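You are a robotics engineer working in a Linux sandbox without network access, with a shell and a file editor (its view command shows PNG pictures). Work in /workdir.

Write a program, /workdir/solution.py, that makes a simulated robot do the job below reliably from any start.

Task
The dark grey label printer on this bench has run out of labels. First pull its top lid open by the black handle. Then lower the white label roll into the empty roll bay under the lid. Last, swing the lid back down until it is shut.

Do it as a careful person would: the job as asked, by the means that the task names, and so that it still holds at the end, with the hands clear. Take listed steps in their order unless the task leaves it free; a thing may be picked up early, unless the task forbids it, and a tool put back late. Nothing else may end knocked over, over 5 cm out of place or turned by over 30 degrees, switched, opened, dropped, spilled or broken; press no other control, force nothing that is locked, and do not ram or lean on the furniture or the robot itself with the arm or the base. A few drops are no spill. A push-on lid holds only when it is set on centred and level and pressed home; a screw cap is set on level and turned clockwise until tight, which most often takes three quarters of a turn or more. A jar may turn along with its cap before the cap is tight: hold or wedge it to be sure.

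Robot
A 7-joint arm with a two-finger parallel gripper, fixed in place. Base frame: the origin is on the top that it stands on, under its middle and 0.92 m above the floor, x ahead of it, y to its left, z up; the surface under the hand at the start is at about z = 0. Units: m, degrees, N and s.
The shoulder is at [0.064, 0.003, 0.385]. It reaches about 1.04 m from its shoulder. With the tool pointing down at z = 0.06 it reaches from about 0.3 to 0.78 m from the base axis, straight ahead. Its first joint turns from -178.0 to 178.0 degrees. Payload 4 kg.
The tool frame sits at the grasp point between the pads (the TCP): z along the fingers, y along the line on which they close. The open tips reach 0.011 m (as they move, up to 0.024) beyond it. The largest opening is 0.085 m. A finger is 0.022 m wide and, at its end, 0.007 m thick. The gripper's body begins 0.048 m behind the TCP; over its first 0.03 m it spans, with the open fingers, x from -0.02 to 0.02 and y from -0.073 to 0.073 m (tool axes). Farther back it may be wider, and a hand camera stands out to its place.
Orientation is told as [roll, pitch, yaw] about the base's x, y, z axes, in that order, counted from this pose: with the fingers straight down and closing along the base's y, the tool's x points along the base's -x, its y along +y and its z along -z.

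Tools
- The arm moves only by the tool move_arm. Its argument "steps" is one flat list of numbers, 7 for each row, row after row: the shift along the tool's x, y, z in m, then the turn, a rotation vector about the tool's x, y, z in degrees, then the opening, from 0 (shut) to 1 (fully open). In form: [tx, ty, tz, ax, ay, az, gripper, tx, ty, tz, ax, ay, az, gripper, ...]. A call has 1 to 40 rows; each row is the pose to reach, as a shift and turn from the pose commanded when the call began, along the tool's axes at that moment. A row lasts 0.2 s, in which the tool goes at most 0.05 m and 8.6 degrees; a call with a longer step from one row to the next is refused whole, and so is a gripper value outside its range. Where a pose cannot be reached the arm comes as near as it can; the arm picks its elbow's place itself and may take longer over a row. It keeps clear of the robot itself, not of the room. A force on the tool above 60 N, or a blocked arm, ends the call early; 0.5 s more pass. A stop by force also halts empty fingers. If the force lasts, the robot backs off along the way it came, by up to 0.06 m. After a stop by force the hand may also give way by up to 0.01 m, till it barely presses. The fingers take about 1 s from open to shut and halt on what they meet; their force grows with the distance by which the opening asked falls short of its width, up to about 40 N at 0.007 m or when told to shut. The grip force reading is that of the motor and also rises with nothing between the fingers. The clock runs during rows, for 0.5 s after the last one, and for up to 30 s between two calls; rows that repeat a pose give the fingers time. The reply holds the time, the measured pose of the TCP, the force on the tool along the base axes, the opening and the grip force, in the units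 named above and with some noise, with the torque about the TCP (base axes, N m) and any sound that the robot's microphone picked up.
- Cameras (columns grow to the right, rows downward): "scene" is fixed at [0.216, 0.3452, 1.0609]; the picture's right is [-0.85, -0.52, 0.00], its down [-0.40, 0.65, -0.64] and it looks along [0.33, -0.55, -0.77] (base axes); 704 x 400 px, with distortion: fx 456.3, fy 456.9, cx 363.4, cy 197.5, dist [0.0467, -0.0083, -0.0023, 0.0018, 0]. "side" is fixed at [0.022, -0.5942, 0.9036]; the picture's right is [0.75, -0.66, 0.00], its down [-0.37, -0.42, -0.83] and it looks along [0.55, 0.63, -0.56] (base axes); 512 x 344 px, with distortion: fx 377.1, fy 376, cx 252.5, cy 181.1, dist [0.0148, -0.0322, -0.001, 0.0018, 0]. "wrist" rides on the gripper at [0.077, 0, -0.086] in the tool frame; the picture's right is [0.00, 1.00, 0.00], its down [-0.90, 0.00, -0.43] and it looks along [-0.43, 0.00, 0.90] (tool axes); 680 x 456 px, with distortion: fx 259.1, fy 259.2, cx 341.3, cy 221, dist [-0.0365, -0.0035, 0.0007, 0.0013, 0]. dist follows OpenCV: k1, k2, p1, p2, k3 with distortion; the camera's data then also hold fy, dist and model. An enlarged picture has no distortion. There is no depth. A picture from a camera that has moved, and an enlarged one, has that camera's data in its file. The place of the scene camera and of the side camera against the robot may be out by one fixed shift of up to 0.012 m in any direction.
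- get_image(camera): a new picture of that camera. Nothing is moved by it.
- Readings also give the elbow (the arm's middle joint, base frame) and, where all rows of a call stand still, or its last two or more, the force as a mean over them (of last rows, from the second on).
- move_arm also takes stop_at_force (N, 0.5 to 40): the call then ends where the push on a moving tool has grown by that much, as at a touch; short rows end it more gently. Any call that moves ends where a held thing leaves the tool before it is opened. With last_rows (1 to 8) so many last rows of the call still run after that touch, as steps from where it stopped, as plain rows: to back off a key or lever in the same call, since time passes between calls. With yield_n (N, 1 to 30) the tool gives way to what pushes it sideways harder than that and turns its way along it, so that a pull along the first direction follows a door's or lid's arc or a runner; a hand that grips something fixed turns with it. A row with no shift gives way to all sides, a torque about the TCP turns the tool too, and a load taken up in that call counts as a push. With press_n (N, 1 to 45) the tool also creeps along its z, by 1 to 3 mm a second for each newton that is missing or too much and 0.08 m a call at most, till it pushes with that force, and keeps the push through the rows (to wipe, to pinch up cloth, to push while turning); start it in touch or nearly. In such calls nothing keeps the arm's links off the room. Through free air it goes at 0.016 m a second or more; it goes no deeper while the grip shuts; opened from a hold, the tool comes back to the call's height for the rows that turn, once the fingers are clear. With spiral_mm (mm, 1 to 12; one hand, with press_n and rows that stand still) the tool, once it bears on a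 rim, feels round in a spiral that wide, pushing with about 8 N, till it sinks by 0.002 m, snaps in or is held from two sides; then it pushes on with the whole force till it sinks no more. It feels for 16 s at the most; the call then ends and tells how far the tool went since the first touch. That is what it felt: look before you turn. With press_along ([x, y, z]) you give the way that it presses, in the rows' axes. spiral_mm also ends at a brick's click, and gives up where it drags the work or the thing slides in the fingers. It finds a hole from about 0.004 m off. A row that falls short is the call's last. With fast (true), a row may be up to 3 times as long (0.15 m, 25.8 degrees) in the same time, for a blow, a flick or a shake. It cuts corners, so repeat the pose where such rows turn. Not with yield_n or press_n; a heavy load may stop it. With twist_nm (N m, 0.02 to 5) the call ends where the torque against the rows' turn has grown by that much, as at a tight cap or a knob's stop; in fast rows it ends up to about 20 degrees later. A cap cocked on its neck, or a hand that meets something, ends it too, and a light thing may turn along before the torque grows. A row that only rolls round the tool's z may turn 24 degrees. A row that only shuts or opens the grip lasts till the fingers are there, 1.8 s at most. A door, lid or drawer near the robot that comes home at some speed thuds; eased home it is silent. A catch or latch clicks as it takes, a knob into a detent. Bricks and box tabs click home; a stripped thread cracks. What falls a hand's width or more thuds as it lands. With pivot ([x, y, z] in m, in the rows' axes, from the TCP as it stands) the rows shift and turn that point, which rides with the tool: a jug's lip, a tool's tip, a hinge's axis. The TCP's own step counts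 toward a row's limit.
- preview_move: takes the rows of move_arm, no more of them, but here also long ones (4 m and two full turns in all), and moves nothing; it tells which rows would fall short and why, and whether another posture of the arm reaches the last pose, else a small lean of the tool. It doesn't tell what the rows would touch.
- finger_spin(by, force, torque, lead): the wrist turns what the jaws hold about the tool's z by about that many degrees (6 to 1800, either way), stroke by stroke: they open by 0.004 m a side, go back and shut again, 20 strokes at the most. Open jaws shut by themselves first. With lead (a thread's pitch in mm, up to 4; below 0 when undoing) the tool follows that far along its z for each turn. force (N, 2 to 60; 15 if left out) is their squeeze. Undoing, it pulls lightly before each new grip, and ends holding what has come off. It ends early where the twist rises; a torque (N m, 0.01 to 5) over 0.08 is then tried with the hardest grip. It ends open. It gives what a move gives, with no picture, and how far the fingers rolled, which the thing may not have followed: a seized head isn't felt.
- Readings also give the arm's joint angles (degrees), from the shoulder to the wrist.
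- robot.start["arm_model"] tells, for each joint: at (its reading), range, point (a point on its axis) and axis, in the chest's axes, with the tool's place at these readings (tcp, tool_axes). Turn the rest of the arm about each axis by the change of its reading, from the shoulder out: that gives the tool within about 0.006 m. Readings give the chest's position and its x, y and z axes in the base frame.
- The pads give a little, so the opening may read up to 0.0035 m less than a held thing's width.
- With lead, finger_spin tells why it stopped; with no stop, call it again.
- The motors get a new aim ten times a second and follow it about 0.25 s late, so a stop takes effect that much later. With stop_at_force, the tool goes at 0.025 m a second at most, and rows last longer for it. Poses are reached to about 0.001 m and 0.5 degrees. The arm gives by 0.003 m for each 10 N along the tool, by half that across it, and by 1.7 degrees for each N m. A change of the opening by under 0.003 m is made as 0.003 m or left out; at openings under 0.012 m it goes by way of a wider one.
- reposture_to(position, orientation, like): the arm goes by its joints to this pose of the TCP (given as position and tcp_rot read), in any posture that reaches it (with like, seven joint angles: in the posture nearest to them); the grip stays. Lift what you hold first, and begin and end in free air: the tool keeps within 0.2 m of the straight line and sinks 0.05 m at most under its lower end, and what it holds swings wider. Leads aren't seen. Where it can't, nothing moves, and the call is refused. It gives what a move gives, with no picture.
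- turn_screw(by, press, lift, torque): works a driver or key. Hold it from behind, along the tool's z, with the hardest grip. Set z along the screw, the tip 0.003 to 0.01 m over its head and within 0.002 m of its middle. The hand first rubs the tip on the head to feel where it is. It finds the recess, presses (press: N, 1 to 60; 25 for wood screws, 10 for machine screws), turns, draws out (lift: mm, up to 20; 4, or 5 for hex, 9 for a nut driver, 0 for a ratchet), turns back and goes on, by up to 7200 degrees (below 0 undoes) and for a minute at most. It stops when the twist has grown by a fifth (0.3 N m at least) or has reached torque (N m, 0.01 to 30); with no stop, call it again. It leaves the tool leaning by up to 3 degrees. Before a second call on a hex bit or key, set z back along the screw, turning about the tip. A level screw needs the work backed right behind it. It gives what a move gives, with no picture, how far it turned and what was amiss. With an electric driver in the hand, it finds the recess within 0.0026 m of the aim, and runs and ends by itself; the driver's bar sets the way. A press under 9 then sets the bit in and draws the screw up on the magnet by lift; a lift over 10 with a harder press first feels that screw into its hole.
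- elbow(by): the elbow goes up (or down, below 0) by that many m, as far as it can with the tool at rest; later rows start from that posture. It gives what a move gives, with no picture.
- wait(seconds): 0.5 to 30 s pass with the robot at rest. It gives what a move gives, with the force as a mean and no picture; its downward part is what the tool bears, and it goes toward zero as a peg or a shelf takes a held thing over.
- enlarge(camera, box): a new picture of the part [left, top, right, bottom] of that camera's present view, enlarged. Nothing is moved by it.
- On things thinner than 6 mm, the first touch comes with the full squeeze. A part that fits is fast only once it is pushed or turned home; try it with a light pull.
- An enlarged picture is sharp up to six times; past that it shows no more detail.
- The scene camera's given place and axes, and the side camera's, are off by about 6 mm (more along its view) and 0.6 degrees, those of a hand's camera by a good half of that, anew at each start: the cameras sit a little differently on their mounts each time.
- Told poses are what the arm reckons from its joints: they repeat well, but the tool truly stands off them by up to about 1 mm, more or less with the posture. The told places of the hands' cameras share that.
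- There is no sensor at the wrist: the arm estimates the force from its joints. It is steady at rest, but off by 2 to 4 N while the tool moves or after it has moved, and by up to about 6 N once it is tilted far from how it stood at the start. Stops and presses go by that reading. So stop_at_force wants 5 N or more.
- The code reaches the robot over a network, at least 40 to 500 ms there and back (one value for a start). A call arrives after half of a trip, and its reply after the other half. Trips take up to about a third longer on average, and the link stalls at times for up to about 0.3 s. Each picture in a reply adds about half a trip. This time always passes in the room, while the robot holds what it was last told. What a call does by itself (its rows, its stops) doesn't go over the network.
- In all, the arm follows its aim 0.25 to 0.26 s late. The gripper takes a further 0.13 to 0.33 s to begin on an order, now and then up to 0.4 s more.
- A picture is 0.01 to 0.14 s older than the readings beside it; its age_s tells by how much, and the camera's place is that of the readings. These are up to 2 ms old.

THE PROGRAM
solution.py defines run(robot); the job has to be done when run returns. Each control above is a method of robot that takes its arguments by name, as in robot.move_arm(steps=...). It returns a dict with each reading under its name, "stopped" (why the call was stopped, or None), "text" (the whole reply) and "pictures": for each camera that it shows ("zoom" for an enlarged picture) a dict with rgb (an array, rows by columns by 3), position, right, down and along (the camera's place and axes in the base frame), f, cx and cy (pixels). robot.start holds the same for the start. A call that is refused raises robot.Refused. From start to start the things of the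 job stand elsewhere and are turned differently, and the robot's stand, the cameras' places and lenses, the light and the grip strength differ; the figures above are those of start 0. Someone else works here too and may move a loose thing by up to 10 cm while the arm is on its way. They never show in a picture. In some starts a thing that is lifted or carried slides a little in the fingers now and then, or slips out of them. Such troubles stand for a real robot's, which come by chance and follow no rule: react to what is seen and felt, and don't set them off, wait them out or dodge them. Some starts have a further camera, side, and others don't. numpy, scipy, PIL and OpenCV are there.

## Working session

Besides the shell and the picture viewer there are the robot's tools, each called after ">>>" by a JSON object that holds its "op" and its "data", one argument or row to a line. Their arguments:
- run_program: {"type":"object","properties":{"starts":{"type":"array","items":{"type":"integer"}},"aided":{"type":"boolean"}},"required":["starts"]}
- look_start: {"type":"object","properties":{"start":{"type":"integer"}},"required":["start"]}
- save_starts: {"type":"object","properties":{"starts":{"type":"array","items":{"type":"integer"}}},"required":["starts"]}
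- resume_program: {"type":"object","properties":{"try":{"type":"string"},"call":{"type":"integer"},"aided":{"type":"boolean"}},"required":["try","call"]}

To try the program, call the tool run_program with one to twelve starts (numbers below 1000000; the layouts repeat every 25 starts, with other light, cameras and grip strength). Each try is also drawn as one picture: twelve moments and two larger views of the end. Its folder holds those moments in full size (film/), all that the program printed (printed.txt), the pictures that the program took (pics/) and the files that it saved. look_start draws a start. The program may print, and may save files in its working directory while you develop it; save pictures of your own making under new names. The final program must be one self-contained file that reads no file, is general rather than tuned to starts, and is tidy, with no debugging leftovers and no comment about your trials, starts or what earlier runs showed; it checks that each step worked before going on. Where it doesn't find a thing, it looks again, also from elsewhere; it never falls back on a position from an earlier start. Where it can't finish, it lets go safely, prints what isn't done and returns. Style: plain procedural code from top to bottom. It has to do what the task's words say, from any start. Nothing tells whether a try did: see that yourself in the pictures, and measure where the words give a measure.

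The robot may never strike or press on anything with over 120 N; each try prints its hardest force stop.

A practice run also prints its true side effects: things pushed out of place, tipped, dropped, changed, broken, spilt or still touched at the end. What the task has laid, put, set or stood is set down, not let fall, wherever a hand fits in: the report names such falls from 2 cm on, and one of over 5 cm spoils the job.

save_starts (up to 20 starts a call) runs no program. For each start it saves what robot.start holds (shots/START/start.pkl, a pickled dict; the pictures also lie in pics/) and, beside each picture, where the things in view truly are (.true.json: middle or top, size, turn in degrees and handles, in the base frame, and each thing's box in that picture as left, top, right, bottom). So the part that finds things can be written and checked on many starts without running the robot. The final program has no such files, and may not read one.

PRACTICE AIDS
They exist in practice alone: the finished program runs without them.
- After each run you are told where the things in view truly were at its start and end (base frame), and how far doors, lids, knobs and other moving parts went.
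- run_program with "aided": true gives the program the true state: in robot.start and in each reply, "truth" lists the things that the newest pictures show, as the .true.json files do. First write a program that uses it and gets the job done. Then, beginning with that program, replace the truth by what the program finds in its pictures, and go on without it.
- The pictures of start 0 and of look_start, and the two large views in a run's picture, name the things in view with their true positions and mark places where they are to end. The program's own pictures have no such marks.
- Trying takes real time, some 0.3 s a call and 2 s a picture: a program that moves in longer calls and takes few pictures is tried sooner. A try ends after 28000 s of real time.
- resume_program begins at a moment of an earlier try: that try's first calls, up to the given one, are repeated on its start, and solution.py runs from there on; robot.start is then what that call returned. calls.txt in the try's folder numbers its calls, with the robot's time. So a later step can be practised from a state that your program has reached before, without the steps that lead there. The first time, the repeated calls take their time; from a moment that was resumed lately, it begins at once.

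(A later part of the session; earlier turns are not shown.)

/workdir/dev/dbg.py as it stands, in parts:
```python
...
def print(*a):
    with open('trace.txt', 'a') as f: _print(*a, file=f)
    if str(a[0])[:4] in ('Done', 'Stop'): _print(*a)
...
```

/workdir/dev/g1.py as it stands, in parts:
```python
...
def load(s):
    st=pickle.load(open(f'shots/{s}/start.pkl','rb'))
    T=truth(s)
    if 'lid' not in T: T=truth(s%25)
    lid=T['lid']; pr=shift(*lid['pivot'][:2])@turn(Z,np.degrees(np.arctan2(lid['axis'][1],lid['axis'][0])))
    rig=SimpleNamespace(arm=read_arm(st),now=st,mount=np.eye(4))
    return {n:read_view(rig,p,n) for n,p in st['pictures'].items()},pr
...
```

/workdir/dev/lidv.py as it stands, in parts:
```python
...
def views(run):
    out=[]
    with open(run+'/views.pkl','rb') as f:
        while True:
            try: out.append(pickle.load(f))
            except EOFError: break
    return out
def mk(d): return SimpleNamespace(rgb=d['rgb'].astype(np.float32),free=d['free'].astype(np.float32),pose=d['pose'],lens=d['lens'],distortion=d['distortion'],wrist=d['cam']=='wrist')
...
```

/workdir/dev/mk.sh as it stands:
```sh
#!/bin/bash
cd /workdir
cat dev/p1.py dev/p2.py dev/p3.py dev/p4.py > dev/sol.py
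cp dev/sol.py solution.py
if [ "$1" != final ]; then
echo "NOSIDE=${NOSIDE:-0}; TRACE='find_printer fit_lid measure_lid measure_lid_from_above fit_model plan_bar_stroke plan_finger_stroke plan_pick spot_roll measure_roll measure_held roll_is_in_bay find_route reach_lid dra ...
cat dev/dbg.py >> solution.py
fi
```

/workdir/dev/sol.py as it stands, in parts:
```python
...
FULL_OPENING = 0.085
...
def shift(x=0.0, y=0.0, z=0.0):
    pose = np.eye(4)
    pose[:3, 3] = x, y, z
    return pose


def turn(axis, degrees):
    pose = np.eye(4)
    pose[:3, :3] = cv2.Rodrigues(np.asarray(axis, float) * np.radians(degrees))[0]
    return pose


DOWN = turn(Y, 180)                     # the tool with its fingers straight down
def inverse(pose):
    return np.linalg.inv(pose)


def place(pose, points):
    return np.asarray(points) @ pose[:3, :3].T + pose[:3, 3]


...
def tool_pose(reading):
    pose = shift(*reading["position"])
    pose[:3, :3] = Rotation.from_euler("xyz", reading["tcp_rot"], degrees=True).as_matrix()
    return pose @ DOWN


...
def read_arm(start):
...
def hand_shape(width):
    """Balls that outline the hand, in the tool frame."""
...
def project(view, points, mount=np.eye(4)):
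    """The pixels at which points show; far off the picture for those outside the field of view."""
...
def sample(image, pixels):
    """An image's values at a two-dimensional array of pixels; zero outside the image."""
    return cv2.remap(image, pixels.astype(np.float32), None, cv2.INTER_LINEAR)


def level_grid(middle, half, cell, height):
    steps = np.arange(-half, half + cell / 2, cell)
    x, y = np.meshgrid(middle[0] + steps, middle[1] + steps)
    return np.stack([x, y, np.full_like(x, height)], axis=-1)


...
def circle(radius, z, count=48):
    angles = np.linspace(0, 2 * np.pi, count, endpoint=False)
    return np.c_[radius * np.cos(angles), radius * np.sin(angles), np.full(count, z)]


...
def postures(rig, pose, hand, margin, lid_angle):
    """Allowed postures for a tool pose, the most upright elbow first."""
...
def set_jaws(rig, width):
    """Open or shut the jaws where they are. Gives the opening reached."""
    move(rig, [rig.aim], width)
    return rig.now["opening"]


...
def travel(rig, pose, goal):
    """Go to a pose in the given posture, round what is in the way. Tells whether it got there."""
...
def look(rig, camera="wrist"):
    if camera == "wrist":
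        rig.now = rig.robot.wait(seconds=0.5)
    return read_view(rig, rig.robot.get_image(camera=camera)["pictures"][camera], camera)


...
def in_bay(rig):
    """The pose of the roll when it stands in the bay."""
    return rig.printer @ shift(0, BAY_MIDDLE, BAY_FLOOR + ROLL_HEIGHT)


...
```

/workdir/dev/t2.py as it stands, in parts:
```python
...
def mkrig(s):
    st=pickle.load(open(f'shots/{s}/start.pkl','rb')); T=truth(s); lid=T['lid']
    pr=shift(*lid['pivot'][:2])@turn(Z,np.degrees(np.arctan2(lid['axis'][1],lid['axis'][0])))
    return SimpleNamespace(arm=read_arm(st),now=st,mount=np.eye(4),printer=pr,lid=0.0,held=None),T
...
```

```bash
cd /workdir; python3 - <<'EOF'
import sys; sys.path.insert(0,'dev')
from t2 import *
np.set_printoptions(precision=3,suppress=True)
for s in range(25):
    rig,T=mkrig(s); sh=rig.arm.points[1]
    loc=place(inverse(rig.printer),sh); bay=in_bay(rig)[:3,3]
    print(s,'shoulder',sh,'in printer frame',loc[:2],'bay dist %.3f'%np.linalg.norm((bay-sh)[:2]),'roll in pf',place(inverse(rig.printer),T['roll']['centre'])[:2] if 'roll' in T else None, 'd %.3f'%np.linalg.norm((T['roll']['centre']-sh)[:2]) if 'roll' in T else '')
print(rig.arm.points,rig.arm.low,rig.arm.high,rig.arm.at)
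EOF
cat dev/lidv.py | head -30; ls runs | tr '\n' ' ' | cut -c1-1500
```

```text
0 shoulder [0.064 0.003 0.385] in printer frame [-0.586  0.223] bay dist 0.593 roll in pf [-0.227  0.143] d 0.368
1 shoulder [ 0.065 -0.002  0.385] in printer frame [-0.605  0.173] bay dist 0.607 roll in pf [-0.537 -0.077] d 0.259
2 shoulder [ 0.06  -0.005  0.385] in printer frame [-0.512  0.374] bay dist 0.568 roll in pf [-0.28   0.232] d 0.272
3 shoulder [ 0.062 -0.005  0.385] in printer frame [0.053 0.63 ] bay dist 0.504 roll in pf [-0.278  0.08 ] d 0.642
4 shoulder [0.064 0.003 0.385] in printer frame [-0.553  0.427] bay dist 0.628 roll in pf [-0.311  0.031] d 0.464
5 shoulder [ 0.06  -0.006  0.385] in printer frame [-0.106  0.61 ] bay dist 0.493 roll in pf [-0.38   0.099] d 0.580
6 shoulder [ 0.063 -0.005  0.385] in printer frame [-0.159  0.622] bay dist 0.519 roll in pf [-0.77   0.088] d 0.811
7 shoulder [ 0.061 -0.005  0.385] in printer frame [0.054 0.631] bay dist 0.506 roll in pf [-0.305  0.242] d 0.530
8 shoulder [ 0.064 -0.003  0.385] in printer frame [-0.603  0.063] bay dist 0.606 roll in pf [-0.429  0.339] d 0.326
9 shoulder [ 0.065 -0.002  0.385] in printer frame [0.052 0.625] bay dist 0.500 roll in pf [-0.462  0.177] d 0.682
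10 shoulder [ 0.065 -0.002  0.385] in printer frame [0.053 0.626] bay dist 0.501 roll in pf [-0.45   0.399] d 0.552
11 shoulder [0.065 0.003 0.385] in printer frame [-0.193  0.672] bay dist 0.577 roll in pf [-0.784  0.17 ] d 0.775
12 shoulder [0.064 0.003 0.385] in printer frame [-0.553  0.226] bay dist 0.561 roll in pf [-0.343  0.035] d 0.284
13 shoulder [0.065 0.002 0.385] in printer frame [-0.635  0.072] bay dist 0.638 roll in pf [-0.319  0.359] d 0.427
14 shoulder [ 0.065 -0.001  0.385] in printer frame [-0.755  0.222] bay dist 0.761 roll in pf [-0.424  0.086] d 0.357
15 shoulder [0.065 0.002 0.385] in printer frame [0.056 0.623] bay dist 0.498 roll in pf [-0.566  0.322] d 0.691
16 shoulder [ 0.062 -0.005  0.385] in printer frame [0.053 0.63 ] bay dist 0.504 roll in pf [-0.344  0.42 ] d 0.449
17 shoulder [ 0.062 -0.005  0.385] in printer frame [0.003 0.68 ] bay dist 0.552 roll in pf [-0.518  0.233] d 0.686
18 shoulder [ 0.063 -0.004  0.385] in printer frame [-0.487  0.016] bay dist 0.499 roll in pf [-0.219  0.386] d 0.457
19 shoulder [ 0.065 -0.002  0.385] in printer frame [0.053 0.626] bay dist 0.501 roll in pf [-0.322  0.18 ] d 0.582
20 shoulder [ 0.059 -0.005  0.385] in printer frame [0.004 0.682] bay dist 0.554 roll in pf [-0.39   0.188] d 0.632
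21 shoulder [ 0.064 -0.003  0.385] in printer frame [-0.556  0.222] bay dist 0.564 roll in pf [-0.356  0.045] d 0.268
22 shoulder [ 0.065 -0.002  0.385] in printer frame [-0.585  0.018] bay dist 0.595 roll in pf [-0.251  0.304] d 0.440
23 shoulder [ 0.064 -0.003  0.385] in printer frame [-0.507  0.372] bay dist 0.563 roll in pf [-0.434  0.126] d 0.257
24 shoulder [0.064 0.003 0.385] in printer frame [-0.586  0.023] bay dist 0.595 roll in pf [-0.304  0.418] d 0.485
[[ 0.06   0.     0.256]
 [ 0.064  0.003  0.385]
 [ 0.102 -0.037  0.588]
 [ 0.131 -0.077  0.793]
 [ 0.289  0.018  0.891]
 [ 0.371  0.064  0.939]
 [ 0.371  0.065  0.772]] [-167. -121. -167.   10. -167. -114. -167.] [167. 121. 167. 137. 167. 114. 167.] [126.51 -15.16  89.26  61.62  17.13 117.45 150.8 ]
import sys,pickle,glob,re; sys.path.insert(0,'dev')
from ov import *
def views(run):
    out=[]
    with open(run+'/views.pkl','rb') as f:
        while True:
            try: out.append(pickle.load(f))
            except EOFError: break
    return out
def mk(d): return SimpleNamespace(rgb=d['rgb'].astype(np.float32),free=d['free'].astype(np.float32),pose=d['pose'],lens=d['lens'],distortion=d['distortion'],wrist=d['cam']=='wrist')
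def lid_views(pat):
    for run in sorted(glob.glob(pat)):
        L=open(run+'/trace.txt').read().split('\n')
        V=views(run)
        # lid views: those followed by fit_lid in the trace
        ns=set(); last=0
        for l in L:
            m=re.match(r'(\d+) ',l)
            if m: last=int(m.group(1))
            if l.startswith('# fit_lid'): ns.add(last)
        for n in sorted(ns):
            c=[d for d in V if d['n']>=n and d['cam']=='wrist']
            if c: yield run,c[0]
if __name__=='__main__':
    S=list(lid_views('runs/01[34]*')); pickle.dump(S,open('/tmp/lidviews.pkl','wb')); print(len(S))
    ims=[]
    for run,d in S:
        v=mk(d); rig=SimpleNamespace(printer=d['printer']); t=d['truth']['lid']
        s,a=fit_lid(rig,v,t)
        print(run,d['n'],t,round(d['lid'],1),round(s,2),round(a,1))
002_start0 003_start0 004_start0 005_start0 006_start0 007_start0 008_start0 009_start0 010_start0 011_start0 012_start0 012_start11 012_start3 012_start6 013_start1 013_start10 013_start11 013_start12 013_start2 013_start3 013_start4 013_start5 013_start6 013_start7 013_start8 013_start9 014_start25 014_start26 014_start27 014_start28 014_start29 014_start30 014_start31 014_start32 014_start33 014_start34 014_start35 014_start36 015_start31 015_start37 015_start50 015_start51 015_start52 015_start53 015_start54 015_start55 015_start57 015_start58 015_start59 015_start61 016_start54 016_start55 016_start56 016_start57 016_start60 016_start61 017_start75 017_start76 017_start77 017_start78 017_start79 017_start80 017_start81 017_start82 017_start83 017_start84 017_start86 017_start87 022_start100 022_start101 022_start102 022_start103 022_start104 022_start105 022_start106 022_start107 022_start108 022_start109 022_start110 022_start111 023_start125 023_start126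 023_start127 023_start128 023_start129 023_start130 023_start132 023_start133 023_start135 024_start150 024_start158 025_start151 025_start152 025_start153 025_start154 025_start155 025_start156 025_start157 025_start159 025_start160 025_start161 025_start162 025_start175 026_start13 026_start14 026_start15 026_start16 026_start17 026_start18 026_start19 026_start20 026_start21 026_start22 026_start23 026_start24 
```

```bash
cd /workdir; cat > dev/bay.py <<'EOF'
import sys; sys.path.insert(0,'dev')
from lidv import *
from PIL import Image
ims=[]
for run in ('runs/024_start150','runs/023_start127','runs/023_start128'):
    for d in views(run):
        if d['cam']=='wrist' and d['printer'] is not None and d['lid']>80:
            c=place(inverse(d['printer']),d['pose'][:3,3]); print(run,d['n'],c.round(3),d['held'] is not None)
            if abs(c[0])<0.1 and 0.05<c[1]<0.3 and d['held'] is None and len(ims)<6:
                v=mk(d); row=[]
                for z in (0.25,0.09):
                    g=level_grid((0,0.14),0.16,0.0008,z)
                    im=sample(v.rgb,project(v,place(d['printer'],g)))
                    im=(255*(im/255).clip(0,1)**0.5).astype(np.uint8).copy()
                    for t in np.arange(-0.16,0.161,0.02):
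                        k=int(round((t+0.16)/0.0008)); im[::4,k]=(255,255,0) if abs(t)>1e-6 else (255,0,0); im[k,::4]=(255,255,0) if abs(t)>1e-6 else (255,0,0)
                    row.append(im)
                ims.append(np.vstack(row)); print('  used')
Image.fromarray(np.hstack(ims[:4])).save('pics/bay.png')
EOF
python3 dev/bay.py
```

```text
runs/024_start150 24 [-0.012 -0.104  0.685] False
runs/024_start150 32 [-0.19   0.142  0.355] False
runs/024_start150 36 [-0.221  0.23   0.241] False
runs/024_start150 42 [-0.221  0.23   0.239] True
runs/024_start150 48 [0.079 0.364 0.486] True
runs/024_start150 54 [0.079 0.365 0.491] True
runs/024_start150 60 [0.079 0.364 0.492] True
runs/024_start150 66 [0.079 0.365 0.491] True
runs/024_start150 72 [0.079 0.364 0.491] True
runs/024_start150 78 [0.078 0.365 0.492] True
runs/024_start150 84 [0.078 0.364 0.492] True
runs/024_start150 90 [0.078 0.364 0.492] True
runs/024_start150 99 [-0.221  0.228  0.247] True
runs/023_start127 24 [-0.012 -0.045  0.693] False
runs/023_start127 31 [-0.236  0.219  0.351] False
runs/023_start127 34 [-0.291  0.147  0.236] False
runs/023_start127 40 [-0.292  0.149  0.236] True
runs/023_start127 45 [-0.292  0.148  0.296] True
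runs/023_start127 47 [-0.292  0.148  0.296] False
runs/023_start127 52 [-0.128  0.167  0.571] False
runs/023_start127 57 [-0.316  0.225  0.35 ] False
runs/023_start127 60 [-0.302  0.149  0.236] False
runs/023_start127 66 [-0.303  0.149  0.236] True
runs/023_start127 72 [0.077 0.162 0.482] True
runs/023_start127 79 [0.076 0.163 0.482] False
  used
runs/023_start128 32 [0.08  0.071 0.651] False
  used
runs/023_start128 38 [-0.246  0.097  0.355] False
runs/023_start128 42 [-0.35  0.03  0.24] False
runs/023_start128 48 [-0.351  0.03   0.238] True
runs/023_start128 53 [-0.351  0.03   0.298] True
runs/023_start128 55 [-0.351  0.03   0.298] False
runs/023_start128 59 [-0.058  0.13   0.593] False
  used
runs/023_start128 64 [-0.315  0.072  0.353] False
runs/023_start128 67 [-0.304  0.002  0.24 ] False
runs/023_start128 73 [-0.303  0.002  0.239] True
runs/023_start128 78 [0.079 0.161 0.485] True
runs/023_start128 85 [0.078 0.161 0.485] False
  used
```

View /workdir/pics/bay.png

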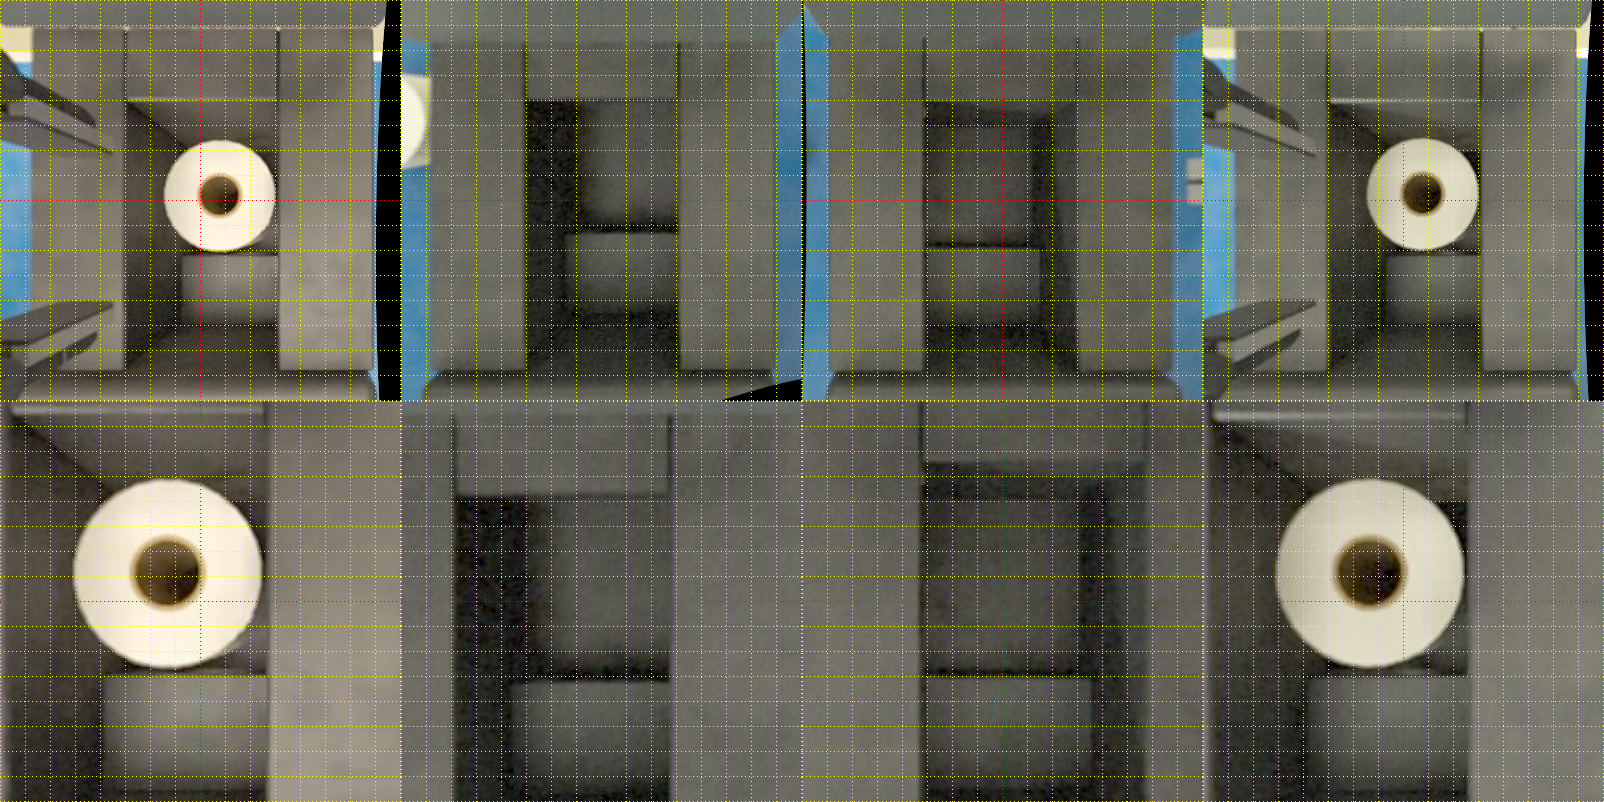

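```bash
cd /workdir; ls runs/012_start6 runs/013_start6; for r in 012_start6 012_start11; do echo == $r; f=$(find runs/$r -name 'trace.txt' -o -name printed.txt | head -1); sed -n '/plan_pick/,$p' $f | cut -c1-330 | head -24; done
```

```text
runs/012_start6:
calls.txt
film
film.png
pics
printed.txt
solution.py

runs/013_start6:
calls.txt
film
film.png
pics
printed.txt
solution.py
trace.txt
views.pkl
== 012_start6
# plan_pick -> (pose[  0.0084  -0.8128   0.1031   0.       0.     -30.    ], 180, 12, [-90, 78, 0, 15, 6, 76, 59])
# find_route -> ([-90, 78, 0, 15, 6, 76, 59])
45 repost t116.9 p[0.0265, -0.7816, 0.1484] r[12.1, 0.0, 149.9] F[0.7, 0.3, 0.9] op0.0559/0.0 q[-90, 78, -2, 15, 8, 76, 59]
# spot_roll -> [ 0.014 -0.815  0.104]
# fit_model -> (pose[ 0.0071 -0.8134  0.1022  0.      0.      0.    ], pose[0. 0. 0. 0. 0. 0.], 0.957)
48 move_a t119.9 p[0.0244, -0.7827, 0.1326] r[12.1, 0.0, 149.9] F[-0.7, 0.1, 1.5] op0.0559/0.1 q[-90, 79, -2, 16, 8, 74, 59]
49 move_a t122.3 p[0.0245, -0.7825, 0.0918] r[12.1, 0.0, 149.9] F[-2.4, 0.1, 1.2] op0.0559/0.1 q[-91, 82, -2, 18, 8, 70, 58]
50 move_a t125.2 p[0.0252, -0.7818, 0.0925] r[11.4, 0.1, 150.0] F[-1.7, 0.0, 2.0] op0.0449/24.0 q[-91, 82, -2, 16, 8, 72, 59] TRUE roll ([0.007, -0.814, 0.053], 1)
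51 move_a t127.6 p[0.0244, -0.7649, 0.0993] r[8.9, -1.5, 150.0] F[-1.2, -0.1, -6.3] op0.04/20.8 q[-91, 81, -2, 16, 8, 75, 59] STOP stopped in row 5: the arm was blocked; the commanded pose is now the measured one {'stops so far': 1} TRUE roll ([0.004, -0.8, 0.059], 6)
52 wait {'stops so far': 1} TRUE roll ([0.004, -0.8, 0.06], 6)
# fit_model -> (pose[  0.0062  -0.7953   0.1088  -5.6842   2.6118 -29.8551], pose[0. 0. 0. 0. 0. 0.], 0.854)
# measure_held -> True
#   held pose[ -0.0009   0.0364  -0.0034   0.7226  -4.4011 179.9447]
# find_route -> [[-50, 15, 0, 75, 0, 90, 71], [-25, 23, 0, 78, 1, 77, 71]]
54 repost t131.7 p[0.1568, -0.6669, 0.092] r[-3.5, -7.6, 164.1] F[-8.4, 1.6, -0.5] op0.0415/23.8 q[-80, 76, 0, 31, 6, 80, 62] STOP the arm was blocked; the commanded pose is now the measured one {'stops so far': 2} TRUE roll ([0.145, -0.7, 0.053], 1)
# find_route -> [[-50, 15, 0, 75, 0, 90, 71], [-25, 23, 0, 78, 1, 77, 71]]
55 repost t134.2 p[0.2999, -0.5422, 0.3251] r[-2.1, -4.0, -178.1] F[0.9, -0.5, -6.1] op0.0396/25.2 q[-65, 46, -1, 53, 4, 85, 66] {'stops so far': 2} TRUE roll ([0.3, -0.577, 0.284], 1)
56 repost t136.5 p[0.3311, -0.3254, 0.4815] r[-0.1, 0.0, -159.7] F[-1.5, -0.7, -5.8] op0.0396/24.1 q[-51, 15, -1, 75, 0, 90, 70] {'stops so far': 2} TRUE roll ([0.345, -0.358, 0.441], 4)
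57 repost t138.6 p[0.4977, -0.2143, 0.4026] r[2.8, -0.7, -134.5] F[0.7, 0.2, -5.7] op0.0396/24.3 q[-25, 23, 0, 78, 2, 76, 70] {'stops so far': 2} TRUE roll ([0.526, -0.24, 0.364], 5)
58 wait {'stops so far': 2} TRUE roll ([0.525, -0.24, 0.365], 5)
# fit_model -> (pose[ 0.5197 -0.2399  0.4137 -2.2233 -4.9882 45.4825], pose[0. 0. 0. 0. 0. 0.], 0.929)
# measure_held -> True
#   held pose[  -0.0024    0.0341   -0.0091   -6.6553   -1.6906 -179.7609]
60 move_a t143.1 p[0.4998, -0.2152, 0.3596] r[-1.1, -4.3, -134.4] F[-1.3, -0.9, -7.6] op0.0396/24.7 q[-24, 28, 0, 78, 4, 77, 69] {'stops so far': 2} TRUE roll ([0.524, -0.24, 0.319], 0)
== 012_start11
# plan_pick -> (pose[  0.8375  -0.0595   0.1047   0.       0.     120.    ], 0, 6, [-8, 78, 0, 16, -4, 82, -52])
# find_route -> ([-8, 78, 0, 16, -4, 82, -52])
46 repost t111.5 p[0.8061, -0.0768, 0.149] r[-6.0, -0.1, 119.8] F[0.7, 0.3, 0.5] op0.0563/0.1 q[-7, 77, 2, 16, -5, 82, -52]
# spot_roll -> [ 0.836 -0.069  0.104]
# fit_model -> (pose[ 0.8371 -0.0599  0.1036  0.      0.      0.    ], pose[0. 0. 0. 0. 0. 0.], 0.884)
49 move_a t113.8 p[0.8074, -0.078, 0.1355] r[-6.2, 0.0, 119.8] F[0.1, 0.5, 2.1] op0.0563/0.0 q[-7, 78, 2, 17, -5, 80, -52]
50 move_a t116.1 p[0.8061, -0.0775, 0.0933] r[-6.0, -0.1, 119.8] F[0.3, 1.2, 0.3] op0.0563/0.0 q[-7, 80, 2, 20, -5, 75, -52]
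51 move_a t118.0 p[0.8054, -0.0779, 0.0943] r[-5.3, 0.0, 119.8] F[1.3, -1.4, 0.7] op0.0409/27.1 q[-7, 81, 2, 18, -5, 77, -52] TRUE roll ([0.837, -0.059, 0.053], 1)
52 move_a t119.8 p[0.8055, -0.0777, 0.1492] r[-6.1, 0.0, 119.9] F[0.1, 0.5, -4.4] op0.0389/27.5 q[-7, 77, 2, 18, -5, 81, -52] TRUE roll ([0.84, -0.058, 0.109], 5)
53 wait TRUE roll ([0.84, -0.058, 0.108], 5)
# fit_model -> (pose[  0.8349  -0.0599   0.1581  -3.6983  -4.9334 119.7754], pose[0. 0. 0. 0. 0. 0.], 0.889)
# measure_held -> True
#   held pose[-0.0006 -0.0354 -0.006  -0.9341  0.6053  0.    ]
# find_route -> [[40, 25, 0, 45, 0, 110, -110], [65, 33, 0, 62, 0, 84, -110]]
55 repost t123.8 p[0.6816, 0.1939, 0.3854] r[-3.0, -1.7, 115.6] F[0.1, 0.0, -6.2] op0.0389/27.4 q[17, 50, 3, 32, -5, 95, -80] TRUE roll ([0.715, 0.211, 0.343], 2)
56 repost t126.1 p[0.4199, 0.3059, 0.5643] r[0.1, -0.2, 110.3] F[0.0, -0.6, -6.3] op0.0389/27.7 q[41, 25, 1, 45, -1, 110, -110] TRUE roll ([0.453, 0.318, 0.52], 1)
57 repost t128.4 p[0.287, 0.499, 0.4035] r[-0.9, -0.4, 135.1] F[0.7, 0.5, -5.8] op0.0389/27.4 q[66, 33, 0, 61, 0, 85, -110] TRUE roll ([0.312, 0.525, 0.353], 1)
# fit_model -> (pose[  0.3118   0.5244   0.4036   0.7594  -0.3435 134.9937], pose[0. 0. 0. 0. 0. 0.], 0.887)
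# measure_held -> True
#   held pose[-0.0009 -0.0354  0.0003 -0.779  -0.2533  0.0062]
60 move_a t131.4 p[0.288, 0.4981, 0.3694] r[-0.8, 0.2, 135.0] F[0.2, -0.5, -6.1] op0.0389/27.8 q[66, 34, 0, 66, 0, 79, -110] TRUE roll ([0.313, 0.524, 0.319], 0)
61 move_a t139.3 p[0.2874, 0.4984, 0.2] r[-1.1, 0.1, 135.0] F[0.7, -0.5, -3.5] op0.0389/27.8 q[66, 43, 1, 83, 0, 53, -110] STOP stopped in row 7: the force on the tool changed by as much as was asked; the commanded pose now lies on the ro TRUE roll ([0.312, 0.524, 0.142], 0)
62 move_a t140.7 p[0.2872, 0.4984, 0.1998] r[-0.8, 0.2, 135.0] F[0.4, -1.4, 0.5] op0.0535/0.0 q[66, 43, 1, 82, 0, 54, -110]
63 move_a t142.3 p[0.2883, 0.4987, 0.2499] r[-0.9, 0.2, 135.0] F[-0.1, -0.3, -0.5] op0.0535/0.1 q[66, 40, 1, 79, 0, 61, -110]
```

```bash
cd /workdir; cp solution.py dev/final_026.py; cat dev/sol.py > solution.py; cat >> solution.py <<'EOF'


def run(robot):
    import pickle
    start = robot.start
    rig = SimpleNamespace(robot=robot, now=start, aim=tool_pose(start), width=FULL_OPENING, arm=read_arm(start),
                          fixed_cameras=[], mount=np.eye(4), printer=None, lid=0.0, roll=None, held=None)
    set_jaws(rig, 0.039)
    out = []
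    cam = start["pictures"]["side"]
    c, al = np.array(cam["position"]), np.array(cam["along"])
    right = np.array(cam["right"])
    spot = np.array([0.36, -0.2, 0.6])
    for roll in (0, 180, 90):
        h = np.degrees(np.arctan2(right[1], right[0])) + roll
        pose = shift(*spot) @ turn(right, -25) @ turn(Z, h) @ DOWN
        joints = next(postures(rig, pose, hand_shape(0.039), 0.03, 0), None)
        if joints is None or not travel(rig, pose, joints):
            print("no", roll); continue
        robot.wait(seconds=0.5)
        v = look(rig, "side")
        p = project(v, place(pose, (0, 0, -0.09)))
        box = [int(p[0] - 70), int(p[1] - 70), int(p[0] + 70), int(p[1] + 70)]
        z = robot.enlarge(camera="side", box=box)["pictures"]["zoom"]
        out.append((z, tool_pose(rig.now)))
    pickle.dump(out, open("hand.pkl", "wb"))
    raise SystemError("probe only")
EOF
```

```text
(no output)
```

>>> {"op": "run_program", "data": {
  "starts": [0],
  "aided": true
}}

```text
start 0: the program crashed; ended at 20 s after 11 calls; force stops 0; side effects: none; picture: runs/028_start0/film.png
truly, at the start (base frame, m): invoice label printer lid middle [0.65, -0.08, 0.261], turned to -0.0 degrees (shut 0.0, open 100.0); label roll middle [0.423, -0.077, 0.052], turned 135.0 degrees
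truly, at the end (base frame, m): invoice label printer lid middle [0.65, -0.08, 0.261], turned to -0.0 degrees (shut 0.0, open 100.0); label roll middle [0.423, -0.077, 0.052], turned 135.0 degrees
truly, parts that move: invoice label printer lid turns from 0 (shut) to 100 (open) degrees: -0 at the start, -0 to -0 on the way, -0 at the end
no 0
Traceback (most recent call last):
  File "solution.py", line 1063, in run
    raise SystemError("probe only")
SystemError: probe only
```

```bash
cd /workdir; dev/mk.sh final; python3 - <<'EOF'
import sys,pickle; sys.path.insert(0,'dev')
from sol import *
from PIL import Image
ims=[]
for z,tool in pickle.load(open('runs/028_start0/hand.pkl','rb')):
    pose=shift(*z['position']); pose[:3,:3]=np.c_[z['right'],z['down'],z['along']]
    v=SimpleNamespace(pose=pose,lens=np.array([[z['f'],0,z['cx']],[0,z['f'],z['cy']],[0,0,1]]),distortion=np.zeros(5))
    im=(255*(np.asarray(z['rgb'])/255.)**0.55).astype(np.uint8).copy(); im2=im.copy()
    H=hand_shape(0.039); P=place(tool,H[:,:3]); d=place(inverse(pose),P)[:,2]
    for p,dd,r in zip(project(v,P),d,H[:,3]): cv2.circle(im2,(int(p[0]),int(p[1])),max(1,int(z['f']*r/dd)),(255,255,0),1)
    ims.append(np.vstack([im,im2])); print(im.shape)
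Image.fromarray(np.hstack(ims)).save('pics/hand.png')
EOF
```

```text
(346, 512, 3)
(346, 512, 3)
```

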